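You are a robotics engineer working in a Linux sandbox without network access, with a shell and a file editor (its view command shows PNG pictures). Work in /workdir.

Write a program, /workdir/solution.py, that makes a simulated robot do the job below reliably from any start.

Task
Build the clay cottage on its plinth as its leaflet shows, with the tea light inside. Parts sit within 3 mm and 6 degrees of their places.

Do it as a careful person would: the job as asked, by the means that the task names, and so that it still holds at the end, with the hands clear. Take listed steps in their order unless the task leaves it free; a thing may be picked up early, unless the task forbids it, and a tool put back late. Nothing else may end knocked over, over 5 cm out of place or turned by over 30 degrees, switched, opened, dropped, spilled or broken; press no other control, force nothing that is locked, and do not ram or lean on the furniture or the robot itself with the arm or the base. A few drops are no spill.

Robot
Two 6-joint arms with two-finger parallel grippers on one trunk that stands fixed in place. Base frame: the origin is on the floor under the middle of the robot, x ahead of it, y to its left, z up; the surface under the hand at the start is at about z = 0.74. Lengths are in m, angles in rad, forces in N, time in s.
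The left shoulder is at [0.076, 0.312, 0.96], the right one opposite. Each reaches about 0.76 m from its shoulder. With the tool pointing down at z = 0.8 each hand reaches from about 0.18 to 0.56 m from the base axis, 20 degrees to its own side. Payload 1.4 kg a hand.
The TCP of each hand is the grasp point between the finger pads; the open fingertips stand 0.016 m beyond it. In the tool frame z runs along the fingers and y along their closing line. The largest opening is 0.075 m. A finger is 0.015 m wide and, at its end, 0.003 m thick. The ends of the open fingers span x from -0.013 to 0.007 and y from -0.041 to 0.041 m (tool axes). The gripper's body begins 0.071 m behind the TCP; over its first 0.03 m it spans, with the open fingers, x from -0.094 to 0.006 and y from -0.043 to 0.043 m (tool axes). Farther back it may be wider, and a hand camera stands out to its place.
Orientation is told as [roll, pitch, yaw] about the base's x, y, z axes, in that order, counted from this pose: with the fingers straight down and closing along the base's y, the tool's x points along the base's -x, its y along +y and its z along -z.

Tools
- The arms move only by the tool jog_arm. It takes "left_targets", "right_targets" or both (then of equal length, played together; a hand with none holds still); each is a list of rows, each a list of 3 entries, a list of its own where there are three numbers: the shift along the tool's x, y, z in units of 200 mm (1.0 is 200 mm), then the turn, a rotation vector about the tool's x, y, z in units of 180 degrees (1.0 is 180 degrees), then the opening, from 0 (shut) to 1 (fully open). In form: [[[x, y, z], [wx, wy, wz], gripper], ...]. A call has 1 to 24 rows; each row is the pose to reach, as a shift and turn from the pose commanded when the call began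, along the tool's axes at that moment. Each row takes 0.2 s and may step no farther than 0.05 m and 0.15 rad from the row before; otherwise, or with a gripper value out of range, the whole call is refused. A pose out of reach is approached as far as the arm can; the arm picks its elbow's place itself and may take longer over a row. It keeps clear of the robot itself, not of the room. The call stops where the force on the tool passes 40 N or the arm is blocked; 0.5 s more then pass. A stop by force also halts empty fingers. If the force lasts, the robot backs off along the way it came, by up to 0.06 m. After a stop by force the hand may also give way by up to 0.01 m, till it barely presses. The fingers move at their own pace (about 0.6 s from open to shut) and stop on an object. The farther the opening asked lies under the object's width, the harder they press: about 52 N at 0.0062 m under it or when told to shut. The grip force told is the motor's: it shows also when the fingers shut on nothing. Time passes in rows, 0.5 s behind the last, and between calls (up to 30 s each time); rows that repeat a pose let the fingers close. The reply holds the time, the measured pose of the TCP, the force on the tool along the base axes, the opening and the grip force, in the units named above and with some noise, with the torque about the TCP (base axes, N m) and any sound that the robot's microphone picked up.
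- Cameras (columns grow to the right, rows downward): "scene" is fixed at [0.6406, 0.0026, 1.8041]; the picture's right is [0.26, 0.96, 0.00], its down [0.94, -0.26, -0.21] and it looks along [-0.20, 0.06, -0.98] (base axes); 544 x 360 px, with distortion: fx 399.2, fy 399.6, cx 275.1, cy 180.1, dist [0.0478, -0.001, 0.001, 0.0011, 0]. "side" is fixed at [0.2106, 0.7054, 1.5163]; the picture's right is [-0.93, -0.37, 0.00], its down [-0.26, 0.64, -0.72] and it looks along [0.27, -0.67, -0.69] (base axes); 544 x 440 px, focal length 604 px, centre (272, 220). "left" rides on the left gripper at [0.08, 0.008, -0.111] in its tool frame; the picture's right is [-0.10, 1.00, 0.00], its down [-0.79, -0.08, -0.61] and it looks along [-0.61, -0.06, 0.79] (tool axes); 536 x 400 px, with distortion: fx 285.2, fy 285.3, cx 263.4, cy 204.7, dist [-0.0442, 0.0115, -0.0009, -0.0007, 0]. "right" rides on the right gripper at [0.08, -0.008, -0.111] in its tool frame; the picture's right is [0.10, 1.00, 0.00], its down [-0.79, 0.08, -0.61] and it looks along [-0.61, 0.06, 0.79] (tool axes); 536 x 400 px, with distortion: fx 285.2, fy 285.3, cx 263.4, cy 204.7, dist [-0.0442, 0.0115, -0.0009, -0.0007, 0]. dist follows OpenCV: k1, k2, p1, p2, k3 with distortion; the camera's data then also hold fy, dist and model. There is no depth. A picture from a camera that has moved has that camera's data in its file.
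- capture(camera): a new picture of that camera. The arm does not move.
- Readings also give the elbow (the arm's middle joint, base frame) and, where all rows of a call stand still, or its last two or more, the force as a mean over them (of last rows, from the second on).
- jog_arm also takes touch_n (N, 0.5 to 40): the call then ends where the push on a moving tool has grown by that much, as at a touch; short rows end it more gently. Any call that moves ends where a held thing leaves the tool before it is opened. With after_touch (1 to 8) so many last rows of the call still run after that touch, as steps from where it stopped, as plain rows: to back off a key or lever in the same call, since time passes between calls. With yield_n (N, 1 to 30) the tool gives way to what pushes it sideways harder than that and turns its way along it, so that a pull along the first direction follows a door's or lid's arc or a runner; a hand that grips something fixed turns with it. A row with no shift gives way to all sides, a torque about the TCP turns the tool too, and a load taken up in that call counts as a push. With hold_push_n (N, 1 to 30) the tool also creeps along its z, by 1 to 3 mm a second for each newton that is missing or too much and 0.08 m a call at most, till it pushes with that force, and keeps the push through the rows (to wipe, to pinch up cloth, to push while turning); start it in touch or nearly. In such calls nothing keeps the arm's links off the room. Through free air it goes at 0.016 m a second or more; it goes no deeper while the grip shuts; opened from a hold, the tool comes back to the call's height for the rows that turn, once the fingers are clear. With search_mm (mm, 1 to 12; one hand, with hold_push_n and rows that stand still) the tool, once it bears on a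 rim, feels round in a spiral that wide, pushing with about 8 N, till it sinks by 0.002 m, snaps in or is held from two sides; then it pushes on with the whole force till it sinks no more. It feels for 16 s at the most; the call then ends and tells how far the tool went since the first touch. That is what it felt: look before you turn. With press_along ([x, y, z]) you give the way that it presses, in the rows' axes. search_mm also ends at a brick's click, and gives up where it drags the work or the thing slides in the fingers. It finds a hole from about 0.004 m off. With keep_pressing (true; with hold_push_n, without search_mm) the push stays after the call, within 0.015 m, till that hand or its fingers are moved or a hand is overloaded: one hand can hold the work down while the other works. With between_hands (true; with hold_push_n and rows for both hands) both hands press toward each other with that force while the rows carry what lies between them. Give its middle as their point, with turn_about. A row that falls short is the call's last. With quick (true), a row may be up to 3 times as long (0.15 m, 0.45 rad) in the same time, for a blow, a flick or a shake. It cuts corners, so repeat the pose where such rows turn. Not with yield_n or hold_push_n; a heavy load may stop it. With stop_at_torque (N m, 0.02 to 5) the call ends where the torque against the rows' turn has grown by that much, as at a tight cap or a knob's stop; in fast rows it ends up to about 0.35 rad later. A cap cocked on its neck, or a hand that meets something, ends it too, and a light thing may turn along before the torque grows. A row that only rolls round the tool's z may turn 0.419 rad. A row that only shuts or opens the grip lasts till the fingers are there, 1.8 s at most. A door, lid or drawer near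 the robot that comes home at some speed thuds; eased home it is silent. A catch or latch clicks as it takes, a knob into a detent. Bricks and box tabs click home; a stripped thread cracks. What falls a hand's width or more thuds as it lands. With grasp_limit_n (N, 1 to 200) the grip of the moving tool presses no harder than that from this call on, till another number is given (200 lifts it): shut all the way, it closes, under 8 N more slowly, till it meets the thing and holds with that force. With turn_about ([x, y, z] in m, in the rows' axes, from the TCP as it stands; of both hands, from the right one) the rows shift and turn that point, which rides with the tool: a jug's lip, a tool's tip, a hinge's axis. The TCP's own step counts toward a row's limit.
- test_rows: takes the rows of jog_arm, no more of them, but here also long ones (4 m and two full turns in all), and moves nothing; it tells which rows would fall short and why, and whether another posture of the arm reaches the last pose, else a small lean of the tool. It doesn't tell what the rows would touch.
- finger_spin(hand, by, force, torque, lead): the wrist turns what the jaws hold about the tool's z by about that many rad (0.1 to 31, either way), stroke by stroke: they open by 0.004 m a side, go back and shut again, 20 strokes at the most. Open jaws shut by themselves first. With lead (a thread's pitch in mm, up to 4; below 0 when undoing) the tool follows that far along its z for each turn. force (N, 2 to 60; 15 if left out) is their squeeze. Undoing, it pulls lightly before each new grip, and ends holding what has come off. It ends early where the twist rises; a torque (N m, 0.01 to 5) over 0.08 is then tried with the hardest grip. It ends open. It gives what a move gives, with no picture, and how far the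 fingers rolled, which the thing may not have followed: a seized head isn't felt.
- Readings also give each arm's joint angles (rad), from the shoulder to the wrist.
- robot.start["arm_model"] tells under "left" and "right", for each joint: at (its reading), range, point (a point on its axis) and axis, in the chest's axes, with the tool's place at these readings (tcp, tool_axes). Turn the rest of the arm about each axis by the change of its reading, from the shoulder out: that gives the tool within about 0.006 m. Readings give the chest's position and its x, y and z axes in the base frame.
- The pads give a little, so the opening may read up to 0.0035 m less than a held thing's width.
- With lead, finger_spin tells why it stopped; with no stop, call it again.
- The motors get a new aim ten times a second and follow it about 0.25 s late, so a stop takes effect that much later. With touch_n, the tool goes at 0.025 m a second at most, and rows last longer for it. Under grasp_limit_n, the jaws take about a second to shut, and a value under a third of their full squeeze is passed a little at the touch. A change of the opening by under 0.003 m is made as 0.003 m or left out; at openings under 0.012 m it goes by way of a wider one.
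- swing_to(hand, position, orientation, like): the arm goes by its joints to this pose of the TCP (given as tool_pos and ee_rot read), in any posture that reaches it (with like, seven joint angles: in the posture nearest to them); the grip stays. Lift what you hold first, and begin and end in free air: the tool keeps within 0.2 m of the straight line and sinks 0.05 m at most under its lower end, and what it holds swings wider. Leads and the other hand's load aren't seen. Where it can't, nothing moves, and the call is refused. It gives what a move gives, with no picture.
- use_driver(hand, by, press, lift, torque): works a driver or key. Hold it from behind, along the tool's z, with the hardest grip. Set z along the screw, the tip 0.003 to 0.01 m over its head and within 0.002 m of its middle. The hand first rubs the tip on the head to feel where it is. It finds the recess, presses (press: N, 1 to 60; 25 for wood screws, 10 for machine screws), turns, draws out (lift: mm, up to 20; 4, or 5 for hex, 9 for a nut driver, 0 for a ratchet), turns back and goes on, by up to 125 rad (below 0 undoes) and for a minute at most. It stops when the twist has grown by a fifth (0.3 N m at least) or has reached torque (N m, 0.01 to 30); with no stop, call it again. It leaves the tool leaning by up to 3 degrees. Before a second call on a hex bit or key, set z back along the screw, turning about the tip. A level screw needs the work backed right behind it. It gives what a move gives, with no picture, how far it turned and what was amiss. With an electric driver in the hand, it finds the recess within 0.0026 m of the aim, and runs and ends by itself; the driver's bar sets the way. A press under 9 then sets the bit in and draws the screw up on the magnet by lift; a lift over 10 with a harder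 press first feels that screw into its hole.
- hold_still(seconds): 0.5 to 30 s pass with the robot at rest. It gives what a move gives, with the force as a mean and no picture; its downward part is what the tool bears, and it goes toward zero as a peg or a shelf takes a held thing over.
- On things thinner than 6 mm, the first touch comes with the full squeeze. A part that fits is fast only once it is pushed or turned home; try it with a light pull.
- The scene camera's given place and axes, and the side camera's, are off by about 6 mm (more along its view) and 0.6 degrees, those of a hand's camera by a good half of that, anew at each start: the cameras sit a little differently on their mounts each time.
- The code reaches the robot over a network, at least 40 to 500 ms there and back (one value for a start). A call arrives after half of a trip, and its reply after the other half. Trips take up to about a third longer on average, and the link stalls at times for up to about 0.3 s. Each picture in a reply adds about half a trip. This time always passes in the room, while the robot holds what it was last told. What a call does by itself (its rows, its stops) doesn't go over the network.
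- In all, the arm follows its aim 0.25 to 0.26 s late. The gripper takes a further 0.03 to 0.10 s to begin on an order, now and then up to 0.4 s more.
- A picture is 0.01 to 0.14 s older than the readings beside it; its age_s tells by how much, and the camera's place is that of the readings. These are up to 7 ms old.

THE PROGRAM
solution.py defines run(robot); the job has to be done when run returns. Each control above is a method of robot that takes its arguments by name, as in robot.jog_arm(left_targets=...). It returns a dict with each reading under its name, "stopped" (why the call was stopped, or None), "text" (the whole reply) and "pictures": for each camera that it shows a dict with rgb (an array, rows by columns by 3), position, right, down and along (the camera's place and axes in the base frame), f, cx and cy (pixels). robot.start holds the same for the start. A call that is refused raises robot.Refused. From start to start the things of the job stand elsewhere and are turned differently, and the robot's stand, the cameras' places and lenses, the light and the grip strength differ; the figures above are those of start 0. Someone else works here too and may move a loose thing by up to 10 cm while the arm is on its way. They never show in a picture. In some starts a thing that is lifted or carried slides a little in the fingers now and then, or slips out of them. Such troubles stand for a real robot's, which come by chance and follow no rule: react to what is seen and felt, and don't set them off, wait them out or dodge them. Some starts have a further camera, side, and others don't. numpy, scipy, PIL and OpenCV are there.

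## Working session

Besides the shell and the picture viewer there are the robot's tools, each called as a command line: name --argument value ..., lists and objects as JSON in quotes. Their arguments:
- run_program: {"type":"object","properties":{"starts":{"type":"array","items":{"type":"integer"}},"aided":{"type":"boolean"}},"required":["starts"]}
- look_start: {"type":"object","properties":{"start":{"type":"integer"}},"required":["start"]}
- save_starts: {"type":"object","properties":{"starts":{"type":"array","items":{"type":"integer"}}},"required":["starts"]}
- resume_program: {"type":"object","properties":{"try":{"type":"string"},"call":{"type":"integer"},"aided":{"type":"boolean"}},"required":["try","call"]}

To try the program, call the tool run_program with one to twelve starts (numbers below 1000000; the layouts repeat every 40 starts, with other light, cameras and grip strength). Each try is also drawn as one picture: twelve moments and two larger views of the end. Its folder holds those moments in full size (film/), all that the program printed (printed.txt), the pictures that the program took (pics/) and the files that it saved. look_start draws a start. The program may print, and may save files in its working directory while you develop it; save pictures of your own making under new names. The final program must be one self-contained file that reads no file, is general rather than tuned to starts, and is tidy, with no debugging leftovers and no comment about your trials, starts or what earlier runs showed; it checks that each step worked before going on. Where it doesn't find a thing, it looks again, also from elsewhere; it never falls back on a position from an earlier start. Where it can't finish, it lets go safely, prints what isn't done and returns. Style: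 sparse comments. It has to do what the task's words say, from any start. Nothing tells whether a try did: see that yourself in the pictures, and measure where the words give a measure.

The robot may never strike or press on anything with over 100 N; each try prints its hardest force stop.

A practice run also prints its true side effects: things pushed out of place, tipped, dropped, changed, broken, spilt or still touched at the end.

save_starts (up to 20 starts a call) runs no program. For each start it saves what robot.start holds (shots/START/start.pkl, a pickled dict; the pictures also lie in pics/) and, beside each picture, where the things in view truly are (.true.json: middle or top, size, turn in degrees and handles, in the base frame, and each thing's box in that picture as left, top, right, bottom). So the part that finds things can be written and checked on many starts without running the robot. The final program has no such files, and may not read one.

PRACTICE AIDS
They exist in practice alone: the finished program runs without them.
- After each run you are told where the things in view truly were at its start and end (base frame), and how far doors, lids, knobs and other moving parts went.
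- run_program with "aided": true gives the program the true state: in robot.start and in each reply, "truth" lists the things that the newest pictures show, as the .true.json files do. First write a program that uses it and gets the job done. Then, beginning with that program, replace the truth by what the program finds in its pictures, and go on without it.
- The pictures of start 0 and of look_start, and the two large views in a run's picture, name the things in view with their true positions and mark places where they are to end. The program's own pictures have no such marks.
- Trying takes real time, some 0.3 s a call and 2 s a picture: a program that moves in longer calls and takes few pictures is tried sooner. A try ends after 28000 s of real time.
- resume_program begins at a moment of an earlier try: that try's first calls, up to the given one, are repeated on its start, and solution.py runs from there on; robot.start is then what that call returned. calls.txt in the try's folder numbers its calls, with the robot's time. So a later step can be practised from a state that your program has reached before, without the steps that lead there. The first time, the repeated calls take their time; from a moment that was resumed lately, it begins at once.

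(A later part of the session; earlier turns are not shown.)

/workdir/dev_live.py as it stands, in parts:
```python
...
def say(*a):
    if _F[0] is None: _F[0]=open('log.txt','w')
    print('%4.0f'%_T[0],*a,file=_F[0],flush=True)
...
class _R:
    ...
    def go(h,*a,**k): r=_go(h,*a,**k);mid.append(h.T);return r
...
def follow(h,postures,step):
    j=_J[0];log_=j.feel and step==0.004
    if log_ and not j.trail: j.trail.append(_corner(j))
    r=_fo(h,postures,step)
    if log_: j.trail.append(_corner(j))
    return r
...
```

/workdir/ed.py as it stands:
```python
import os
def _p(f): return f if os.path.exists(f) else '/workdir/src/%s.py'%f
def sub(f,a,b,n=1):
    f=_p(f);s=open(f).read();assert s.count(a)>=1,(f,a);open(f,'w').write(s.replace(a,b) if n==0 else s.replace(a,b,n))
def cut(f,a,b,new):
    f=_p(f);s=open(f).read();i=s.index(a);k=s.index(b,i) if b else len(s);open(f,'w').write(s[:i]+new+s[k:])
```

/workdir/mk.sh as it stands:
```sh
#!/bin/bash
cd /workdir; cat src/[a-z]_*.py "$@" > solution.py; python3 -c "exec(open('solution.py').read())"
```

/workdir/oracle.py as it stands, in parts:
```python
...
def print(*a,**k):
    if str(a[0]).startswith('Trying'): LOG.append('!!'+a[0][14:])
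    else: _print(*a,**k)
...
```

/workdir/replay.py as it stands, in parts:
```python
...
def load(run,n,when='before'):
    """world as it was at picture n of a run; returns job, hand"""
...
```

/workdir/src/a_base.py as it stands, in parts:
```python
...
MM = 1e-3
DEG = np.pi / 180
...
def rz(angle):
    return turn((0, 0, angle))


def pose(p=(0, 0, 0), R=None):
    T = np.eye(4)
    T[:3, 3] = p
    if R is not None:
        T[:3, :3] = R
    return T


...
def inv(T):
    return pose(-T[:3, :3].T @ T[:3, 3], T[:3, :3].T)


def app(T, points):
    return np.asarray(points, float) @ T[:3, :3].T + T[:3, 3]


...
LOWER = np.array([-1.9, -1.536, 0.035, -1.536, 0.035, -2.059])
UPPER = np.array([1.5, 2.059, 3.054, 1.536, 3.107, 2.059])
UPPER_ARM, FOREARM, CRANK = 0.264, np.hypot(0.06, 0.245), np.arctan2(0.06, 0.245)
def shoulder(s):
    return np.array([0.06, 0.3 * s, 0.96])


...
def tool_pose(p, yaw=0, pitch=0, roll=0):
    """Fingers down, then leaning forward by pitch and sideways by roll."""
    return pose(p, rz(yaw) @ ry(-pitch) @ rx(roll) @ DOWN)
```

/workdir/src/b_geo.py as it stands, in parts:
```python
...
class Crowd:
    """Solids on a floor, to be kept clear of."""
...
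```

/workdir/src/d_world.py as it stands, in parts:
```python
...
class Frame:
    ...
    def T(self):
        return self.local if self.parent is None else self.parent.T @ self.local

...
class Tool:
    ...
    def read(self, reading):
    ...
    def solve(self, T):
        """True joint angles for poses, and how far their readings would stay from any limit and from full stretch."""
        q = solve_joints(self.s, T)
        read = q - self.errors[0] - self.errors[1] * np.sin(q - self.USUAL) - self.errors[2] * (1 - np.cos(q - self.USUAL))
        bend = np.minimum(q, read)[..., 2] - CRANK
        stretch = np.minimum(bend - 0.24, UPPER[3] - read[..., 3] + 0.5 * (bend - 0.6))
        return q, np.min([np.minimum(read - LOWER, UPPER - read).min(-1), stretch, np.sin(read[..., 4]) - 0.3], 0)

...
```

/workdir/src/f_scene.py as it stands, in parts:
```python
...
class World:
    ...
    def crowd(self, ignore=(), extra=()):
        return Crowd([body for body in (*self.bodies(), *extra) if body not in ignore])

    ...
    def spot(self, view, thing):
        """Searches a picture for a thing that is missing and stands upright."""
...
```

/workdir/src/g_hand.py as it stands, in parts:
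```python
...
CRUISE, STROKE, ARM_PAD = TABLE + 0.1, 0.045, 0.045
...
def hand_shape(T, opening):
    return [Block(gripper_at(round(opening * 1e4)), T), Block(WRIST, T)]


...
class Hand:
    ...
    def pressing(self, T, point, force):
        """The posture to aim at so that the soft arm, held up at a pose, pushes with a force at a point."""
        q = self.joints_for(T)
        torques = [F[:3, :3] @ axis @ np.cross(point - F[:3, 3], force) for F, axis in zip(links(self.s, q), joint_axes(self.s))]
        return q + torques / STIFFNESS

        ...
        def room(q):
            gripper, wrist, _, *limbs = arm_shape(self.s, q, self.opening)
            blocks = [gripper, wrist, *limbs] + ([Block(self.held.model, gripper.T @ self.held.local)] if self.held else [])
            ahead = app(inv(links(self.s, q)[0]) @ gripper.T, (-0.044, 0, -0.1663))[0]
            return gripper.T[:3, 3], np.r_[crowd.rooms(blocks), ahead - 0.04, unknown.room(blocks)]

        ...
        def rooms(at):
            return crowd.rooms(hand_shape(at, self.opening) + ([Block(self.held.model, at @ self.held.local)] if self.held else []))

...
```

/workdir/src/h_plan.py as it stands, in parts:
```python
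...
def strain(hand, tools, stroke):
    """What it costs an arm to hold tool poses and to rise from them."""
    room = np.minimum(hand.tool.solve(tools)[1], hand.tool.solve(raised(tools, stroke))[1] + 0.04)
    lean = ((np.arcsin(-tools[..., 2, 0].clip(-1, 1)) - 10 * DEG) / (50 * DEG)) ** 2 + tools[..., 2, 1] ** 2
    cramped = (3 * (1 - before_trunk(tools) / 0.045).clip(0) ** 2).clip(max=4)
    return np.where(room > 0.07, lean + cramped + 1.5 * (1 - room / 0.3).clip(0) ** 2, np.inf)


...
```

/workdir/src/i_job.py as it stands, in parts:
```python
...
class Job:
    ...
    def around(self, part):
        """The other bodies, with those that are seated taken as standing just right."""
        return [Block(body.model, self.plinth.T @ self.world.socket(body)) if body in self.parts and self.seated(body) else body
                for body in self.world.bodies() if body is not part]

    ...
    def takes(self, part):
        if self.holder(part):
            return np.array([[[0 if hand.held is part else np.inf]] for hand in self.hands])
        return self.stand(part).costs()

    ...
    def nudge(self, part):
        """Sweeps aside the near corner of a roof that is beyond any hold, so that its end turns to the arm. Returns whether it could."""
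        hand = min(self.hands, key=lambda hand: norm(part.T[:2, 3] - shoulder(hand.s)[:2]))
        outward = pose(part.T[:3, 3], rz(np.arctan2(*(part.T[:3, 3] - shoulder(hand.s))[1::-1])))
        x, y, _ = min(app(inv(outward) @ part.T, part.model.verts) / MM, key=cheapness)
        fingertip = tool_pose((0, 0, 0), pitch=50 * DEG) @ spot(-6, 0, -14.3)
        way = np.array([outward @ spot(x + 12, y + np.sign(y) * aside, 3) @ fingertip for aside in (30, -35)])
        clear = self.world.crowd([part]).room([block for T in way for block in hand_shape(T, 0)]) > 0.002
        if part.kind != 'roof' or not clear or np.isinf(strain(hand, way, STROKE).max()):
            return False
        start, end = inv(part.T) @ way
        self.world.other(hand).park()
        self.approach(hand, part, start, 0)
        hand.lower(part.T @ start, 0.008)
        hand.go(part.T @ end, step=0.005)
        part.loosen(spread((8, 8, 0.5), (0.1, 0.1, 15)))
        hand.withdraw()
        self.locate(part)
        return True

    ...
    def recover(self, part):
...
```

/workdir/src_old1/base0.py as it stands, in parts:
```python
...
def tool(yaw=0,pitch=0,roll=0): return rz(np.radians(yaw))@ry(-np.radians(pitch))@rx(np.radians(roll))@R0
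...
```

run_program --starts '[159,108,188,152]' --aided true

```text
start 159: the program ran to its end; ended at 235 s after 103 calls; force stops 0; side effects: none; picture: runs/036_start159/film.png
truly, at the start (base frame, m): cottage plinth middle [0.47, 0.031, 0.747], turned 160.0 degrees; doorway gable middle [0.618, 0.326, 0.789], turned -85.0 degrees; window gable middle [0.627, 0.222, 0.789], turned -85.0 degrees; side wall middle [0.563, 0.321, 0.773], turned -85.0 degrees; side wall middle [0.572, 0.217, 0.773], turned -85.0 degrees; clay door middle [0.518, 0.212, 0.768], turned -85.0 degrees; clay fence middle [0.508, 0.316, 0.763], turned -85.0 degrees; roof half middle [0.652, -0.019, 0.752], turned -17.0 degrees; roof half middle [0.752, -0.237, 0.752], turned 20.0 degrees; roof ridge middle [0.466, -0.121, 0.756], turned -94.0 degrees; chimney middle [0.462, -0.167, 0.763], turned -94.0 degrees; poplar tree middle [0.459, -0.212, 0.78], turned -94.0 degrees; round tree middle [0.455, -0.257, 0.766], turned -94.0 degrees; battery tea light middle [0.426, 0.303, 0.758], turned 20.0 degrees; clock movement middle [0.442, -0.511, 0.774], turned -98.0 degrees; sunflower dial middle [0.589, -0.465, 0.749], turned -80.0 degrees
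truly, at the end (base frame, m): cottage plinth middle [0.47, 0.031, 0.747], turned 160.0 degrees; doorway gable middle [0.618, 0.326, 0.789], turned -85.0 degrees; window gable middle [0.627, 0.222, 0.789], turned -85.0 degrees; side wall middle [0.563, 0.321, 0.773], turned -85.0 degrees; side wall middle [0.572, 0.217, 0.773], turned -85.0 degrees; clay door middle [0.518, 0.212, 0.768], turned -85.0 degrees; clay fence middle [0.508, 0.316, 0.763], turned -85.0 degrees; roof half middle [0.628, -0.093, 0.752], turned -34.0 degrees; roof half middle [0.664, -0.24, 0.752], turned 20.0 degrees; roof ridge middle [0.466, -0.121, 0.756], turned -94.0 degrees; chimney middle [0.462, -0.167, 0.763], turned -94.0 degrees; poplar tree middle [0.459, -0.212, 0.78], turned -94.0 degrees; round tree middle [0.455, -0.257, 0.766], turned -94.0 degrees; battery tea light middle [0.426, 0.303, 0.758], turned 20.0 degrees; clock movement middle [0.442, -0.511, 0.774], turned -98.0 degrees; clock case middle [0.549, -0.68, 0.755], turned -90.0 degrees
Not in place: tea light, doorway gable, window gable, wall 1, wall 2, fence, door, roof 1, roof 2, ridge, chimney, poplar, round tree.

start 108: the program ran to its end; ended at 221 s after 88 calls; force stops 0; side effects: none; picture: runs/036_start108/film.png
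truly, at the start (base frame, m): cottage plinth middle [0.545, -0.058, 0.747], turned 1.0 degrees; doorway gable middle [0.641, 0.185, 0.789], turned -104.0 degrees; window gable middle [0.616, 0.083, 0.789], turned -104.0 degrees; side wall middle [0.588, 0.198, 0.773], turned -104.0 degrees; side wall middle [0.562, 0.097, 0.773], turned -104.0 degrees; clay door middle [0.509, 0.11, 0.768], turned -104.0 degrees; clay fence middle [0.534, 0.211, 0.763], turned -104.0 degrees; roof half middle [0.761, -0.376, 0.752], turned 126.0 degrees; roof half middle [0.544, -0.354, 0.752], turned 0.0 degrees; roof ridge middle [0.39, -0.209, 0.756], turned -73.0 degrees; chimney middle [0.403, -0.254, 0.763], turned -73.0 degrees; poplar tree middle [0.416, -0.297, 0.78], turned -73.0 degrees; round tree middle [0.429, -0.34, 0.766], turned -73.0 degrees; battery tea light middle [0.39, -0.027, 0.758], turned -22.0 degrees; peg board middle [0.409, -0.273, 0.747], turned -73.0 degrees; slotted board middle [0.575, 0.147, 0.747], turned -104.0 degrees
truly, at the end (base frame, m): cottage plinth middle [0.545, -0.058, 0.747], turned 1.0 degrees; doorway gable middle [0.641, 0.185, 0.789], turned -104.0 degrees; window gable middle [0.616, 0.083, 0.789], turned -104.0 degrees; side wall middle [0.588, 0.198, 0.773], turned -104.0 degrees; side wall middle [0.562, 0.097, 0.773], turned -104.0 degrees; clay door middle [0.509, 0.11, 0.768], turned -104.0 degrees; clay fence middle [0.534, 0.211, 0.763], turned -104.0 degrees; roof half middle [0.756, -0.382, 0.752], turned 126.0 degrees; roof half middle [0.503, -0.429, 0.752], turned 0.0 degrees; roof ridge middle [0.39, -0.209, 0.756], turned -73.0 degrees; chimney middle [0.403, -0.254, 0.763], turned -73.0 degrees; poplar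 tree middle [0.416, -0.297, 0.78], turned -73.0 degrees; round tree middle [0.429, -0.34, 0.766], turned -73.0 degrees; battery tea light middle [0.39, -0.027, 0.758], turned -22.0 degrees; clock movement middle [0.442, -0.611, 0.774], turned -98.0 degrees; peg board middle [0.409, -0.273, 0.747], turned -73.0 degrees
Not in place: tea light, doorway gable, window gable, wall 1, wall 2, fence, door, roof 1, roof 2, ridge, chimney, poplar, round tree.

start 188: the program ran to its end; ended at 235 s after 97 calls; force stops 0; side effects: none; picture: runs/036_start188/film.png
truly, at the start (base frame, m): cottage plinth middle [0.545, -0.058, 0.747], turned 1.0 degrees; doorway gable middle [0.641, 0.185, 0.789], turned -104.0 degrees; window gable middle [0.616, 0.083, 0.789], turned -104.0 degrees; side wall middle [0.588, 0.198, 0.773], turned -104.0 degrees; side wall middle [0.562, 0.097, 0.773], turned -104.0 degrees; clay door middle [0.509, 0.11, 0.768], turned -104.0 degrees; clay fence middle [0.534, 0.211, 0.763], turned -104.0 degrees; roof half middle [0.761, -0.376, 0.752], turned 126.0 degrees; roof half middle [0.544, -0.354, 0.752], turned 0.0 degrees; roof ridge middle [0.39, -0.209, 0.756], turned -73.0 degrees; chimney middle [0.403, -0.254, 0.763], turned -73.0 degrees; poplar tree middle [0.416, -0.297, 0.78], turned -73.0 degrees; round tree middle [0.429, -0.34, 0.766], turned -73.0 degrees; battery tea light middle [0.39, -0.027, 0.758], turned -22.0 degrees; peg board middle [0.409, -0.273, 0.747], turned -73.0 degrees
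truly, at the end (base frame, m): cottage plinth middle [0.545, -0.058, 0.747], turned 1.0 degrees; doorway gable middle [0.641, 0.185, 0.789], turned -104.0 degrees; window gable middle [0.616, 0.083, 0.789], turned -104.0 degrees; side wall middle [0.588, 0.198, 0.773], turned -104.0 degrees; side wall middle [0.562, 0.097, 0.773], turned -104.0 degrees; clay door middle [0.509, 0.11, 0.768], turned -104.0 degrees; clay fence middle [0.534, 0.211, 0.763], turned -104.0 degrees; roof half middle [0.689, -0.33, 0.752], turned 155.0 degrees; roof half middle [0.496, -0.426, 0.752], turned 0.0 degrees; roof ridge middle [0.39, -0.209, 0.756], turned -73.0 degrees; chimney middle [0.403, -0.254, 0.763], turned -73.0 degrees; poplar tree middle [0.416, -0.297, 0.78], turned -73.0 degrees; round tree middle [0.429, -0.34, 0.766], turned -73.0 degrees; battery tea light middle [0.39, -0.027, 0.758], turned -22.0 degrees; clock movement middle [0.442, -0.611, 0.774], turned -98.0 degrees; peg board middle [0.409, -0.273, 0.747], turned -73.0 degrees
Not in place: tea light, doorway gable, window gable, wall 1, wall 2, fence, door, roof 1, roof 2, ridge, chimney, poplar, round tree.

start 152: the program ran to its end; ended at 218 s after 113 calls; force stops 0; side effects: none; picture: runs/036_start152/film.png
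truly, at the start (base frame, m): cottage plinth middle [0.499, 0.02, 0.747], turned -90.0 degrees; doorway gable middle [0.543, 0.315, 0.789], turned -83.0 degrees; window gable middle [0.557, 0.211, 0.789], turned -83.0 degrees; side wall middle [0.489, 0.307, 0.773], turned -83.0 degrees; side wall middle [0.502, 0.204, 0.773], turned -83.0 degrees; clay door middle [0.448, 0.197, 0.768], turned -83.0 degrees; clay fence middle [0.434, 0.3, 0.763], turned -83.0 degrees; roof half middle [0.534, -0.164, 0.752], turned -122.0 degrees; roof half middle [0.754, -0.181, 0.752], turned 81.0 degrees; roof ridge middle [0.367, -0.134, 0.756], turned -95.0 degrees; chimney middle [0.363, -0.181, 0.763], turned -95.0 degrees; poplar tree middle [0.359, -0.226, 0.78], turned -95.0 degrees; round tree middle [0.356, -0.271, 0.766], turned -95.0 degrees; battery tea light middle [0.334, -0.016, 0.758], turned 165.0 degrees; peg board middle [0.361, -0.201, 0.747], turned -95.0 degrees; slotted board middle [0.496, 0.256, 0.747], turned -83.0 degrees
truly, at the end (base frame, m): cottage plinth middle [0.499, 0.02, 0.747], turned -90.0 degrees; doorway gable middle [0.543, 0.315, 0.789], turned -83.0 degrees; window gable middle [0.557, 0.211, 0.789], turned -83.0 degrees; side wall middle [0.489, 0.307, 0.773], turned -83.0 degrees; side wall middle [0.502, 0.204, 0.773], turned -83.0 degrees; clay door middle [0.448, 0.197, 0.768], turned -83.0 degrees; clay fence middle [0.434, 0.3, 0.763], turned -83.0 degrees; roof half middle [0.487, -0.243, 0.752], turned -122.0 degrees; roof half middle [0.676, -0.171, 0.752], turned 99.0 degrees; roof ridge middle [0.367, -0.134, 0.756], turned -95.0 degrees; chimney middle [0.363, -0.181, 0.763], turned -95.0 degrees; poplar tree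 middle [0.359, -0.226, 0.78], turned -95.0 degrees; round tree middle [0.356, -0.271, 0.766], turned -95.0 degrees; battery tea light middle [0.334, -0.016, 0.758], turned 165.0 degrees; clock movement middle [0.392, -0.511, 0.774], turned -98.0 degrees; clock case middle [0.499, -0.68, 0.755], turned -90.0 degrees
Not in place: tea light, doorway gable, window gable, wall 1, wall 2, fence, door, roof 1, roof 2, ridge, chimney, poplar, round tree.
```

```bash
cd /workdir && for s in 108 188 159; do echo == $s; sed -n '/takes/,$p' runs/036_start$s/log.txt | grep -v "^ *[0-9]* *#" | cut -c1-200; done; sed -n '/takes/,$p' runs/036_start108/log.txt | grep "#" | head -24 | cut -c1-150
```

```text
== 108
 110 takes roof 1 inf
 110 FETCH roof 1 [ 766. -366.  739.]
 110 SLIDE roof 1 [ 766. -366.] 127 by [-78.  45.] 0
 117 GRASP roof 1 right cost 3.4 pitch 58 [ 766. -366.  739.] take [10.  4. 23.]
 137   SHUT r1 [-1.3  0.6  2.9] [-0.4 -2.8  2.9]
 140   OPEN r1 [-0.6 -0.2  2.3] [ 0.8  0.2 -2.7]
 143 TROUBLE in grasp the fingers missed the roof
 143 TROUBLE the fingers missed the roof
 152 LOCATE plinth True
 159   found plinth [548. -50. 754.] 1
 159 LOCATE roof 1 True
 164   found roof 1 [ 767. -365.  740.] 127
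 164 takes roof 1 inf
 164 FETCH roof 1 [ 767. -365.  740.]
 164 SLIDE roof 1 [ 767. -365.] 127 by [-90.   0.] 0
 164 SLIDE roof 1 [ 767. -365.] 127 by [-78. -45.] 0
 164 SLIDE roof 1 [ 767. -365.] 127 by [-50.   0.] 0
 164 SLIDE roof 1 [ 767. -365.] 127 by [-43.  25.] 0
 164 SLIDE roof 1 [ 767. -365.] 127 by [-43. -25.] 0
 164 SLIDE roof 1 [ 767. -365.] 127 by [-45. -78.] 0
 164 SLIDE roof 1 [ 767. -365.] 127 by [-25. -43.] 0
 164 SLIDE roof 1 [ 767. -365.] 127 by [ -0. -50.] 0
 164 SLIDE roof 1 [ 767. -365.] 127 by [ -0. -90.] 0
 164 SLIDE roof 1 [ 767. -365.] 127 by [ 25. -43.] 0
 164 SLIDE roof 1 [ 767. -365.] 127 by [43. 25.] 0
 164 SLIDE roof 1 [ 767. -365.] 127 by [ 43. -25.] 0
 164 SLIDE roof 1 [ 767. -365.] 127 by [50.  0.] 0
 164 SLIDE roof 1 [ 767. -365.] 127 by [ 45. -78.] 0
 164 SLIDE roof 1 [ 767. -365.] 127 by [ 78. -45.] 0
 164 SLIDE roof 1 [ 767. -365.] 127 by [90.  0.] 0
 164 NUDGE roof 1 [ 767. -365.  740.] 127
 164 nudged False
 164 takes roof 1 inf
 164 FETCH roof 1 [ 767. -365.  740.]
 164 SLIDE roof 1 [ 767. -365.] 127 by [-90.   0.] 0
 164 SLIDE roof 1 [ 767. -365.] 127 by [-78. -45.] 0
 164 SLIDE roof 1 [ 767. -365.] 127 by [-50.   0.] 0
 164 SLIDE roof 1 [ 767. -365.] 127 by [-43.  25.] 0
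 164 SLIDE roof 1 [ 767. -365.] 127 by [-43. -25.] 0
 164 SLIDE roof 1 [ 767. -365.] 127 by [-45. -78.] 0
 164 SLIDE roof 1 [ 767. -365.] 127 by [-25. -43.] 0
 164 SLIDE roof 1 [ 767. -365.] 127 by [ -0. -50.] 0
 164 SLIDE roof 1 [ 767. -365.] 127 by [ -0. -90.] 0
 164 SLIDE roof 1 [ 767. -365.] 127 by [ 25. -43.] 0
 164 SLIDE roof 1 [ 767. -365.] 127 by [43. 25.] 0
 164 SLIDE roof 1 [ 767. -365.] 127 by [ 43. -25.] 0
 164 SLIDE roof 1 [ 767. -365.] 127 by [50.  0.] 0
 164 SLIDE roof 1 [ 767. -365.] 127 by [ 45. -78.] 0
 164 SLIDE roof 1 [ 767. -365.] 127 by [ 78. -45.] 0
 164 SLIDE roof 1 [ 767. -365.] 127 by [90.  0.] 0
 164 NUDGE roof 1 [ 767. -365.  740.] 127
 164 nudged False
 164 takes roof 2 0.04391417175511451
 164 NUDGE roof 2 [ 549. -345.  741.] 1
 164 FETCH roof 2 [ 549. -345.  741.]
 164 SLIDE roof 2 [ 549. -345.] 1 by [-45. -78.] 0
 164 GRASP roof 2 right cost 0.2 pitch 0 [ 549. -345.  741.] take [ 0.  4. 18.]
 186   SHUT r2 [1.5 0.  2.4] [-0.2 -0.  -1.4]
 186   gripped 47.9 of 48.4
 194   DRAG 0/2.5/z0.0 25/1.0/z0.8 39/0.8/z0.3 51/0.7/z-0.5 63/0.7/z0.3 76/0.5/z0.5
 196   OPEN r2 [0.3 0.1 0.2] [ 0.7 -0.1 -1. ]
 200 LOCATE roof 2 True
 211   found roof 2 [ 510. -422.  740.] 0
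 211 fetched 0.05931611203040722
 221 END real 114 cpu 17 ['tea light', 'doorway gable', 'window gable', 'wall 1', 'wall 2', 'fence', 'door', 'roof 1', 'roof 2', 'ridge', 'chimney', 'poplar', 'round tree']
== 188
 111 takes roof 2 inf
 111 FETCH roof 2 [ 764. -365.  740.]
 111 SLIDE roof 2 [ 764. -365.] 126 by [-78.  45.] 0
 120 GRASP roof 2 right cost 3.1 pitch 57 [ 764. -365.  740.] take [10.  4. 23.]
 142   SHUT r2 [-1.3 -0.7 -0.1] [0.  0.4 0.2]
 142   gripped 18.9 of 20.0
 152   DRAG 0/2.5/z0.0 14/2.2/z1.0 28/2.1/z0.5 42/1.8/z0.6 53/1.9/z0.7 66/1.8/z1.4 80/1.6/z0.5
 155   OPEN r2 [-1.5  0.2  0.4] [ 0.9  0.3 -0.5]
 158 LOCATE roof 2 True
 180   found roof 2 [ 692. -319.  739.] 156
 180 fetched 0.4485691978518505
 180 takes roof 1 0.04396253706484824
 180 NUDGE roof 1 [ 547. -345.  741.] 1
 180 FETCH roof 1 [ 547. -345.  741.]
 180 SLIDE roof 1 [ 547. -345.] 1 by [-45. -78.] 0
 180 GRASP roof 1 right cost 0.2 pitch 0 [ 547. -345.  741.] take [ 0.  4. 18.]
 200   SHUT r1 [ 0.4  0.3 -0.1] [ 0.2 -0.  -0.4]
 200   gripped 47.9 of 48.4
 209   DRAG 0/2.5/z0.0 22/1.3/z0.8 38/0.9/z0.3 50/0.8/z-0.3 62/0.8/z0.1 75/0.7/z0.2
 211   OPEN r1 [-0.1  0.4 -0.5] [-0.   0.7 -0.4]
 215 LOCATE roof 1 True
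 226   found roof 1 [ 503. -419.  741.] 1
 226 fetched 0.05908867889578894
 235 END real 123 cpu 16 ['tea light', 'doorway gable', 'window gable', 'wall 1', 'wall 2', 'fence', 'door', 'roof 1', 'roof 2', 'ridge', 'chimney', 'poplar', 'round tree']
== 159
 106 takes roof 1 inf
 106 FETCH roof 1 [ 758. -256.  740.]
 106 SLIDE roof 1 [ 758. -256.] 19 by [-90.   0.] 0
 114 GRASP roof 1 right cost 1.9 pitch 57 [ 758. -256.  740.] take [-7.  0. 23.]
 133   SHUT r1 [ 1.7 -0.7  5.1] [-0.2  0.2 -0.8]
 133   gripped 18.8 of 20.0
 142   DRAG 0/2.5/z0.0 14/2.2/z-0.3 27/2.2/z0.8 40/2.0/z-0.6 52/2.0/z-1.0 64/2.0/z-0.1 76/2.0/z-0.4
 145   OPEN r1 [ 0.9 -0.3  1.8] [ 0.1 -0.4  0.1]
 148 LOCATE roof 1 True
 164   found roof 1 [ 671. -255.  740.] 19
 164 fetched 0.33677244315494387
 164 takes roof 2 inf
 164 NUDGE roof 2 [664. -34. 741.] -19
 164 FETCH roof 2 [664. -34. 741.]
 164 SLIDE roof 2 [664. -34.] -19 by [-45. -78.] 0
 164 GRASP roof 2 right cost 1.4 pitch 45 [664. -34. 741.] take [ -2. -42.  14.]
 186   SHUT r2 [0.8 0.5 3.2] [ 0.1 -0.  -1.8]
 186   gripped 47.9 of 48.4
 194   DRAG 0/2.5/z0.0 16/2.0/z-0.8 31/1.7/z-0.4 45/1.4/z-0.4 61/0.9/z-0.8 75/0.7/z-1.0
 196   OPEN r2 [-0.3  0.7  0.3] [ 0.4 -0.6  0. ]
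 200 LOCATE roof 2 True
 224   found roof 2 [ 638. -107.  741.] -35
 224 fetched 0.20366693444209424
 235 END real 126 cpu 17 ['tea light', 'doorway gable', 'window gable', 'wall 1', 'wall 2', 'fence', 'door', 'roof 1', 'roof 2', 'ridge', 'chimney', 'poplar', 'round tree']
 122   #16 R to[-81.1 1.2 -52.9 -1.2 -7.5 2.2] lag[0.3 1.2 3.1]
 125   #17 R to[-36.6 0.4 -24.1 -0.0 0.2 0.0] lag[1.3 1.1 4.1] r1:328/0.66/0.91
 128   #18 R to[-17.0 -0.4 -10.6 0.1 0.1 -0.3] lag[1.8 1.5 4.9] r1:321/0.69/0.90
 130   #19 R to[-2.5 -0.2 1.0 0.2 -0.5 0.1] lag[ 1.3 -0.2  3.8] r1:305/0.69/0.87
 132   #20 R to[-2.9 0.3 0.7 -0.1 -0.4 0.1] lag[ 0.8 -0.1 -0.7] r1:309/0.68/0.86
 134   #21 R to[-2.3 0.3 0.6 0.0 -0.4 0.0] lag[ 0.3 -0.5 -2.6] r1:299/0.70/0.87
 159   #22 R   PL:847/0.94/0.99
 164   #23 R   r1:382/0.85/0.90
 174   #24 R to[0.8 0.5 -101.0 -0.1 0.1 0.3] lag[ 0.6 -0.7  2. ] PL:172/1.00/1.00 r2:301/0.88/0.96
 178   #25 R to[-1.0 0.5 -41.1 -0.1 -0.2 -0.1] lag[1.4 0.  1.3] r2:306/0.88/0.95
 180   #26 R to[-0.3 -0.7 -22.6 0.2 0.1 -0.1] lag[2.5 1.  4.1] r2:311/0.89/0.95
 182   #27 R to[-0.3 -1.5 -0.4 0.1 -0.0 -0.0] lag[3.2 0.4 4. ] r2:310/0.88/0.95
 211   #28 R   r2:368/0.88/0.92 MOVED r2[4.0 -1.7 -0.0 0.0 0.0 -0.7]
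```

```bash
cd /workdir && cat > t.py <<'E'
exec(open('replay.py').read())
j,h,e=load('036_start108',23,'after');part=j.world['roof 1'];hand=h
outward = pose(part.T[:3, 3], rz(np.arctan2(*(part.T[:3, 3] - shoulder(hand.s))[1::-1])))
x, y, _ = min(app(inv(outward) @ part.T, part.model.verts) / MM, key=cheapness)
fingertip = tool_pose((0, 0, 0), pitch=50 * DEG) @ spot(-6, 0, -14.3)
way = np.array([outward @ spot(x + 12, y + np.sign(y) * aside, 3) @ fingertip for aside in (30, -35)])
print(x,y,part.T[:3,3],j.world.crowd([part]).rooms([block for T in way for block in hand_shape(T, 0)]),strain(hand,way,STROKE),hand.tool.solve(way),Crowd([part],0).room(hand_shape(way[0],0)))
print(hand.tool.errors[:3],LOWER,UPPER,CRANK)
E
python t.py
```

```text
-48.998698138830505 -11.179700619927988 [ 0.767 -0.365  0.74 ] [0.002 0.04  0.04  0.034 0.04  0.04  0.04  0.04  0.04  0.04  0.04  0.002 0.04  0.04  0.04  0.034 0.04 ] [0.64 0.64] (array([[-0.164,  1.302,  0.856,  0.113,  1.515, -0.047],
       [-0.049,  1.296,  0.869,  0.105,  1.603,  0.027]]), array([0.373, 0.387])) 0.003659046099923277
[[ 0.007  0.003 -0.    -0.017 -0.026 -0.004]
 [-0.003 -0.002 -0.003 -0.004 -0.005  0.002]
 [ 0.005  0.012  0.003  0.002 -0.005  0.   ]] [-1.9   -1.536  0.035 -1.536  0.035 -2.059] [1.5   2.059 3.054 1.536 3.107 2.059] 0.2401710078601731
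```

```bash
cd /workdir && cat > t.py <<'E'
from ed import *
sub('i_job','''y + np.sign(y) * aside, 3) @ fingertip for aside in (30, -35)])
        clear = self.world.crowd([part]).room([block for T in way for block in hand_shape(T, 0)]) > 0.002
''','''y + np.sign(y) * aside, 2) @ fingertip for aside in (32, -35)])
        clear = Crowd(self.around(part), 0).room([block for T in way for block in hand_shape(T, 0)]) > 0.002
''')
sub('i_job','''        hand.go(part.T @ end, step=0.005)
''','''        hand.follow([hand.pressing(T, T[:3, 3], np.array([0, 0, -0.7])) for T in (part.T @ start, part.T @ end)], 0.005)
''')
E
python t.py; cat > exp_fetch.py <<'E'


def build(j):
    near,far=sorted([j.world['roof 1'],j.world['roof 2']],key=lambda p:p.T[0,3])
    for f,p in (j.fetch,near),(j.nudge,far),(j.nudge,far),(j.fetch,far):
        try: say('did',f(p),j.takes(p).min())
        except Trouble as t:
            say('TROUBLE',t);j.recover(p)
Job.build=build
E
./mk.sh dev_live.py exp_fetch.py
```

```text
(no output)
```

run_program --starts '[108,159]' --aided true

```text
start 108: the program ran to its end; ended at 261 s after 114 calls; force stops 0; side effects: none; picture: runs/037_start108/film.png
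truly, at the start (base frame, m): cottage plinth middle [0.545, -0.058, 0.747], turned 1.0 degrees; doorway gable middle [0.641, 0.185, 0.789], turned -104.0 degrees; window gable middle [0.616, 0.083, 0.789], turned -104.0 degrees; side wall middle [0.588, 0.198, 0.773], turned -104.0 degrees; side wall middle [0.562, 0.097, 0.773], turned -104.0 degrees; clay door middle [0.509, 0.11, 0.768], turned -104.0 degrees; clay fence middle [0.534, 0.211, 0.763], turned -104.0 degrees; roof half middle [0.761, -0.376, 0.752], turned 126.0 degrees; roof half middle [0.544, -0.354, 0.752], turned 0.0 degrees; roof ridge middle [0.39, -0.209, 0.756], turned -73.0 degrees; chimney middle [0.403, -0.254, 0.763], turned -73.0 degrees; poplar tree middle [0.416, -0.297, 0.78], turned -73.0 degrees; round tree middle [0.429, -0.34, 0.766], turned -73.0 degrees; battery tea light middle [0.39, -0.027, 0.758], turned -22.0 degrees; peg board middle [0.409, -0.273, 0.747], turned -73.0 degrees; slotted board middle [0.575, 0.147, 0.747], turned -104.0 degrees
truly, at the end (base frame, m): cottage plinth middle [0.545, -0.058, 0.747], turned 1.0 degrees; doorway gable middle [0.641, 0.185, 0.789], turned -104.0 degrees; window gable middle [0.616, 0.083, 0.789], turned -104.0 degrees; side wall middle [0.588, 0.198, 0.773], turned -104.0 degrees; side wall middle [0.562, 0.097, 0.773], turned -104.0 degrees; clay door middle [0.509, 0.11, 0.768], turned -104.0 degrees; clay fence middle [0.534, 0.211, 0.763], turned -104.0 degrees; roof half middle [0.697, -0.355, 0.752], turned 95.0 degrees; roof half middle [0.501, -0.431, 0.752], turned 0.0 degrees; roof ridge middle [0.39, -0.209, 0.756], turned -73.0 degrees; chimney middle [0.403, -0.254, 0.763], turned -73.0 degrees; poplar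 tree middle [0.416, -0.297, 0.78], turned -73.0 degrees; round tree middle [0.429, -0.34, 0.766], turned -73.0 degrees; battery tea light middle [0.39, -0.027, 0.758], turned -22.0 degrees; clock movement middle [0.442, -0.611, 0.774], turned -98.0 degrees; peg board middle [0.409, -0.273, 0.747], turned -73.0 degrees
Not in place: tea light, doorway gable, window gable, wall 1, wall 2, fence, door, roof 1, roof 2, ridge, chimney, poplar, round tree.

start 159: the program ran to its end; ended at 238 s after 99 calls; force stops 0; side effects: none; picture: runs/037_start159/film.png
truly, at the start (base frame, m): cottage plinth middle [0.47, 0.031, 0.747], turned 160.0 degrees; doorway gable middle [0.618, 0.326, 0.789], turned -85.0 degrees; window gable middle [0.627, 0.222, 0.789], turned -85.0 degrees; side wall middle [0.563, 0.321, 0.773], turned -85.0 degrees; side wall middle [0.572, 0.217, 0.773], turned -85.0 degrees; clay door middle [0.518, 0.212, 0.768], turned -85.0 degrees; clay fence middle [0.508, 0.316, 0.763], turned -85.0 degrees; roof half middle [0.652, -0.019, 0.752], turned -17.0 degrees; roof half middle [0.752, -0.237, 0.752], turned 20.0 degrees; roof ridge middle [0.466, -0.121, 0.756], turned -94.0 degrees; chimney middle [0.462, -0.167, 0.763], turned -94.0 degrees; poplar tree middle [0.459, -0.212, 0.78], turned -94.0 degrees; round tree middle [0.455, -0.257, 0.766], turned -94.0 degrees; battery tea light middle [0.426, 0.303, 0.758], turned 20.0 degrees; clock movement middle [0.442, -0.511, 0.774], turned -98.0 degrees; sunflower dial middle [0.589, -0.465, 0.749], turned -80.0 degrees
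truly, at the end (base frame, m): cottage plinth middle [0.47, 0.031, 0.747], turned 160.0 degrees; doorway gable middle [0.618, 0.326, 0.789], turned -85.0 degrees; window gable middle [0.627, 0.222, 0.789], turned -85.0 degrees; side wall middle [0.563, 0.321, 0.773], turned -85.0 degrees; side wall middle [0.572, 0.217, 0.773], turned -85.0 degrees; clay door middle [0.518, 0.212, 0.768], turned -85.0 degrees; clay fence middle [0.508, 0.316, 0.763], turned -85.0 degrees; roof half middle [0.628, -0.097, 0.752], turned -33.0 degrees; roof half middle [0.787, -0.303, 0.752], turned 44.0 degrees; roof ridge middle [0.466, -0.121, 0.756], turned -94.0 degrees; chimney middle [0.462, -0.167, 0.763], turned -94.0 degrees; poplar tree middle [0.459, -0.212, 0.78], turned -94.0 degrees; round tree middle [0.455, -0.257, 0.766], turned -94.0 degrees; battery tea light middle [0.426, 0.303, 0.758], turned 20.0 degrees; clock movement middle [0.442, -0.511, 0.774], turned -98.0 degrees; clock case middle [0.549, -0.68, 0.755], turned -90.0 degrees
Not in place: tea light, doorway gable, window gable, wall 1, wall 2, fence, door, roof 1, roof 2, ridge, chimney, poplar, round tree.
```

```bash
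cd /workdir && for s in 108 159; do echo == $s; sed -n '/FETCH/,$p' runs/037_start$s/log.txt | grep -v "^ *[0-9]* *#" | cut -c1-160; done
```

```text
== 108
 108 FETCH roof 2 [ 548. -345.  741.]
 108 SLIDE roof 2 [ 548. -345.] 1 by [-45. -78.] 0
 117 GRASP roof 2 right cost 0.2 pitch 0 [ 548. -345.  741.] take [ 0.  4. 18.]
 140   SHUT r2 [-0.   0.1  1. ] [ 0.2 -0.   0.2]
 140   gripped 47.9 of 48.4
 149   DRAG 0/2.5/z0.0 21/1.5/z0.8 35/1.2/z0.5 48/1.0/z0.3 60/1.1/z0.3 72/1.0/z1.2 84/1.1/z0.3
 152   OPEN r2 [ 0.7  0.6 -0.2] [-0.4  0.1 -0. ]
 155 LOCATE roof 2 True
 166   found roof 2 [ 507. -423.  740.] 1
 166 did True 0.06145305051105737
 166 NUDGE roof 1 [ 767. -365.  740.] 127
 189 LOCATE roof 1 True
 210   found roof 1 [ 788. -344.  740.] 95
 210 did True 1.1051808501356055
 210 NUDGE roof 1 [ 788. -344.  740.] 95
 210 did False 1.1051808501356055
 210 FETCH roof 1 [ 788. -344.  740.]
 210 SLIDE roof 1 [ 788. -344.] 95 by [-90.   0.] 0
 210 GRASP roof 1 right cost 1.9 pitch 54 [ 788. -344.  740.] take [ 0. 43. 14.]
 228   SHUT r1 [-0.5 -1.1  2.7] [-0.3 -0.6  0.8]
 228   gripped 47.9 of 48.4
 238   DRAG 0/2.5/z0.0 14/2.3/z-1.6 26/2.3/z0.3 38/2.3/z1.0 49/2.3/z0.6 62/2.3/z1.2 74/2.3/z1.5
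 241   OPEN r1 [-1.  -1.1  2.1] [ 0.1  0.4 -1.1]
 244 LOCATE roof 1 True
 252   found roof 1 [ 703. -345.  740.] 96
 252 did True 0.3961650535699463
 261 END real 129 cpu 15 ['tea light', 'doorway gable', 'window gable', 'wall 1', 'wall 2', 'fence', 'door', 'roof 1', 'roof 2', 'ridge', 'chimney', 'poplar', '
== 159
 111 FETCH roof 2 [664. -36. 741.]
 111 SLIDE roof 2 [664. -36.] -18 by [-45. -78.] 0
 118 GRASP roof 2 right cost 1.3 pitch 45 [664. -36. 741.] take [ -2. -42.  14.]
 135   SHUT r2 [0.5 0.9 3. ] [ 0.1 -0.1 -1.3]
 135   gripped 47.9 of 48.4
 144   DRAG 0/2.5/z0.0 19/1.8/z-0.5 34/1.3/z0.3 47/1.2/z-0.4 60/1.1/z0.6 73/1.0/z0.2 85/0.9/z-1.1
 147   OPEN r2 [-0.8  0.4 -1. ] [1.5 0.7 2.2]
 150 LOCATE roof 2 True
 154   found roof 2 [ 637. -113.  741.] -35
 154 did True 0.20983015087315288
 154 NUDGE roof 1 [ 758. -257.  740.] 19
 176 LOCATE roof 1 True
 202   found roof 1 [ 773. -292.  740.] 28
 202 did True inf
 202 NUDGE roof 1 [ 773. -292.  740.] 28
 223 LOCATE roof 1 True
 228   found roof 1 [ 791. -325.  740.] 42
 228 did True inf
 228 FETCH roof 1 [ 791. -325.  740.]
 228 SLIDE roof 1 [ 791. -325.] 42 by [-90.   0.] 0
 228 SLIDE roof 1 [ 791. -325.] 42 by [-78. -45.] 0
 228 SLIDE roof 1 [ 791. -325.] 42 by [-78.  45.] 0
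 228 SLIDE roof 1 [ 791. -325.] 42 by [-50.   0.] 0
 228 SLIDE roof 1 [ 791. -325.] 42 by [-43.  25.] 0
 228 SLIDE roof 1 [ 791. -325.] 42 by [-45.  78.] 0
 228 SLIDE roof 1 [ 791. -325.] 42 by [-43. -25.] 0
 228 SLIDE roof 1 [ 791. -325.] 42 by [-25.  43.] 0
 228 SLIDE roof 1 [ 791. -325.] 42 by [-25. -43.] 0
 228 SLIDE roof 1 [ 791. -325.] 42 by [ 0. 50.] 0
 228 SLIDE roof 1 [ 791. -325.] 42 by [ 0. 90.] 0
 228 SLIDE roof 1 [ 791. -325.] 42 by [ -0. -50.] 0
 228 SLIDE roof 1 [ 791. -325.] 42 by [25. 43.] 0
 228 SLIDE roof 1 [ 791. -325.] 42 by [ 25. -43.] 0
 228 SLIDE roof 1 [ 791. -325.] 42 by [43. 25.] 0
 228 SLIDE roof 1 [ 791. -325.] 42 by [ 43. -25.] 0
 228 SLIDE roof 1 [ 791. -325.] 42 by [45. 78.] 0
 228 SLIDE roof 1 [ 791. -325.] 42 by [50.  0.] 0
 228 SLIDE roof 1 [ 791. -325.] 42 by [78. 45.] 0
 228 SLIDE roof 1 [ 791. -325.] 42 by [90.  0.] 0
 228 did False inf
 238 END real 116 cpu 16 ['tea light', 'doorway gable', 'window gable', 'wall 1', 'wall 2', 'fence', 'door', 'roof 1', 'roof 2', 'ridge', 'chimney', 'poplar', '
```

```bash
cd /workdir && sed -i 's/for aside in (32, -35)/for aside in (32, -30)/' src/i_job.py && for r in 015_start11 023_start21 025_start24 025_start32 035_start121; do echo == $r; n=$(grep -n "slipped" runs/$r/log.txt | head -1 | cut -d: -f1); sed -n "$((n-9)),$((n+8))p" runs/$r/log.txt | cut -c1-210; done; grep -c "" /dev/null; grep -l "left the" runs/*/log.txt
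```

```text
== 015_start11
1223 DONE roof 2 [-143.6 -10.2 -186.7 16.7 -30.5 -52.7] False
1233   #354 R   PL:193/0.91/1.00 r2:313/0.82/0.90
1233 GRASP roof 2 left cost 0.6 pitch -7 [265. 203. 741.] take [ 1.  0. 25.]
1241   #355 L to[10.6 0.1 -93.8 -0.1 0.2 -0.3] lag[-0.  -0.7  0.5] PL:153/0.89/1.00 r2:326/0.95/0.96
1243   #356 L to[5.9 -0.2 -47.0 0.3 -0.0 -0.2] lag[ 0.3 -0.5  1.7] PL:119/0.82/1.00 r2:308/0.99/0.96
1244   #357 L to[3.3 -0.4 -23.3 0.3 0.1 -0.2] lag[ 0.7 -0.1  1.1] PL:108/0.81/1.00 r2:302/0.99/0.95
1246   #358 L to[0.1 -0.9 -0.1 0.1 -0.1 0.1] lag[ 0.8 -0.5 -0.2] PL:91/0.77/1.00 r2:291/0.99/0.94
1247   gripped 19.2 of 20.0
1250 TEXT stopped in row 6 (left hand): the held thing left the tool; the commanded pose is now the measured one ["left joints allow a turn about the tool's z of: [3.665, -0.698]", 'stopped in row 6 (left hand)
1250 TROUBLE in advance the roof slipped out of the fingers
1250 LOCATE plinth True
1255   #359 L   PL:299/0.80/0.98 w1:144/0.33/0.84
1255   found plinth [362.  27. 753.] -61
1255 LOCATE roof 2 False
1269   #360 S   PL:555/0.95/0.99
1279   #361 R   r2:366/0.84/0.94
1279   found roof 2 [252. 214. 740.] 97
1290   #362 R   PL:203/0.92/1.00 r2:358/0.81/0.90
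== 023_start21
 872   #171 L   PL:161/0.94/1.00 r2:377/0.67/0.93
 872 GRASP roof 2 right cost 0.7 pitch 30 [ 598. -281.  740.] take [-3.  0. 24.]
 881   #172 R to[-46.3 -1.1 -83.2 -0.2 0.6 -0.4] lag[-1.   0.1  2.1] r2:217/0.88/0.97
 883   #173 R to[-20.6 -2.2 -38.9 0.1 0.1 -0.1] lag[0.3 0.4 4.8] r2:321/0.78/0.96
 885   #174 R to[-10.4 0.8 -19.2 -0.1 -0.1 -0.1] lag[1.9 2.  4.6] r2:292/0.73/0.98
 887   #175 R to[-0.1 0.3 -1.4 -0.2 -0.2 -0.1] lag[1.9 0.7 6.1] r2:272/0.68/0.97
 889   SHUT r2 [0.4 1.  0.2] [0.5 0.5 0.2]
 889   gripped 19.1 of 20.0
 892 TEXT stopped in row 5 (right hand): the held thing left the tool; the commanded pose is now the measured one ["right joints allow a turn about the tool's z of: [0.873, -0.524]", 'stopped in row 5 (right ha
 892 TROUBLE in advance the roof slipped out of the fingers
 907 LOCATE plinth True
 916   #176 L   PL:399/0.89/0.99
 916   found plinth [409.  13. 754.] 157
 916 LOCATE doorway gable True
 916   #177 L at[0.1 -0.0 -0.3 0.3 -0.0 -0.2]  PL:403/0.90/1.00 gD:331/0.92/0.99
 916   found doorway gable [417.  32. 745.] 157
 916 LOCATE window gable True
 931   #178 R at[-0.1 0.0 -0.3 -0.3 0.0 -0.0]  PL:430/0.96/1.00 gW:316/0.90/0.99
== 025_start24
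 962   #150 R to[-3.0 -0.4 -96.7 -0.0 -1.1 -0.3] lag[2.4 0.4 3.5] PL:152/0.95/1.00 gW:118/0.52/0.99 r2:333/0.98/0.94
 966   #151 R to[7.3 -2.0 -43.1 0.3 1.1 -0.2] lag[-5.1 -2.4  1.5] PL:159/1.00/1.00 r2:308/0.92/0.95
 968   #152 R to[4.0 -1.8 -25.5 0.2 0.8 0.2] lag[-1.8 -0.6  5.9] PL:119/1.00/1.00 r2:306/0.88/0.96
 970   #153 R to[4.0 -1.8 -2.0 0.2 0.5 -0.1] lag[-1.9 -1.3  5. ] PL:65/1.00/1.00 r2:293/0.84/0.94
 972   #154 R to[2.7 -1.3 -0.7 0.2 0.3 -0.1] lag[-1.9 -2.2  2.8] PL:59/1.00/1.00 r2:295/0.83/0.94
 974   #155 R to[3.6 -0.5 0.1 0.0 0.6 0.1] lag[-1.8 -1.3  1.5] PL:63/1.00/1.00 r2:290/0.82/0.92
 977   SHUT r2 [ 1.8  0.4 -0.5] [-1.  -0.3  0.7]
 977   gripped 18.9 of 20.0
 980 TEXT stopped in row 5 (right hand): the held thing left the tool; the commanded pose is now the measured one ["right joints allow a turn about the tool's z of: [1.745, -2.443]", 'stopped in row 5 (right ha
 980 TROUBLE in advance the roof slipped out of the fingers
 998 LOCATE plinth True
1008   #156 L   PL:384/0.87/1.00
1008   found plinth [362.  43. 753.] -124
1008 LOCATE doorway gable True
1008   #157 L at[-0.1 -0.5 -0.3 -0.6 0.1 -0.2]  PL:390/0.89/1.00 gD:353/0.95/0.99
1008   found doorway gable [345.  54. 745.] 56
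1008 LOCATE window gable True
1015   #158 L at[0.1 0.4 -0.1 0.3 -0.1 0.2]  PL:189/0.92/1.00 gW:167/0.99/0.99
== 025_start32
 932   #166 L   PL:430/0.93/1.00 r2:320/0.80/0.82 MOVED r2[-2.5 0.6 0.0 0.0 0.0 -0.1]
 932 GRASP roof 2 right cost 2.2 pitch 37 [ 673. -197.  739.] take [ 0.  7. 17.]
 935   #167 R to[-63.9 -1.6 -80.2 0.1 -0.1 0.3] lag[2.7 0.6 5.7] r2:193/0.78/0.87
 939   #168 R to[-29.0 -1.4 -35.4 0.3 -0.4 0.4] lag[ 2.4 -0.6  6. ] r2:310/0.78/0.95
 941   #169 R to[-13.8 -0.7 -17.4 0.2 0.1 0.1] lag[ 2.6 -1.4  5.7] r2:305/0.76/0.96
 944   #170 R to[1.3 -0.2 0.8 0.1 0.6 -0.1] lag[ 2.  -1.4  4.2] r2:292/0.69/0.98
 947   SHUT r2 [ 1.8 -2.2  5.8] [-0.8 -0.7 -1.7]
 947   gripped 47.8 of 48.4
 949 TEXT stopped in row 5 (right hand): the held thing left the tool; the commanded pose is now the measured one ["right joints allow a turn about the tool's z of: [1.571, -2.443]", 'stopped in row 5 (right ha
 949 TROUBLE in advance the roof slipped out of the fingers
 967 LOCATE plinth True
 976   #171 R   PL:218/0.83/1.00
 976   found plinth [484.  20. 754.] -90
 976 LOCATE roof 2 False
 985   #172 S   PL:596/0.92/0.99 chi:131/0.53/0.77
 995   #173 R   r2:370/0.68/0.94
 995   found roof 2 [ 669. -183.  740.] 94
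1014   #174 L   PL:378/0.91/1.00 w2:231/0.52/0.89 r2:308/0.92/0.89
== 035_start121
 814 GRASP roof 2 right cost 1.9 pitch 15 [ 575. -194.  741.] take [-0. -3. 17.]
 822   #148 R to[-25.6 4.3 -99.2 -7.1 -3.7 1.6] lag[-0.1 -0.8  1.9] r2:236/0.93/0.95
 825   #149 R to[-10.9 0.3 -43.1 0.0 0.2 -0.3] lag[ 0.4 -1.   1.3] r2:311/0.91/0.96
 827   #150 R to[-5.0 0.2 -19.8 0.0 0.1 -0.0] lag[ 1.2 -0.9  3.3] r2:311/0.88/0.96
 828   #151 R to[-1.1 1.7 -0.5 -0.2 -0.1 0.0] lag[ 3.  -0.3  5. ] r2:311/0.81/0.97
 830   #152 R to[-0.4 -0.1 0.8 -0.1 -0.2 -0.0] lag[-0.5 -0.8 -2.3] r2:312/0.85/0.96
 832   SHUT r2 [-0.6  0.   1.9] [-0.1 -0.2 -0.3]
 832   gripped 47.8 of 48.4
 835 TEXT stopped in row 1 (right hand): the held thing left the tool; the commanded pose is now the measured one ["right joints allow a turn about the tool's z of: [0.873, -0.524]", 'stopped in row 1 (right ha
 835 TROUBLE in advance the roof slipped out of the fingers
 851 LOCATE plinth True
 861   #153 R   PL:395/0.91/1.00
 861   found plinth [431.  37. 754.] -56
 861 LOCATE doorway gable True
 864   #154 R at[0.4 0.2 -0.2 -0.2 0.1 0.0]  PL:269/0.89/0.99 gD:177/0.85/0.99
 864   found doorway gable [413.  26. 746.] 124
 864 LOCATE window gable True
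 879   #155 L at[0.0 0.5 -0.3 0.2 -0.1 -0.1]  PL:190/0.92/1.00 gW:178/0.90/1.00
0
runs/015_start11/log.txt
runs/023_start21/log.txt
runs/025_start24/log.txt
runs/025_start32/log.txt
runs/035_start121/log.txt
```

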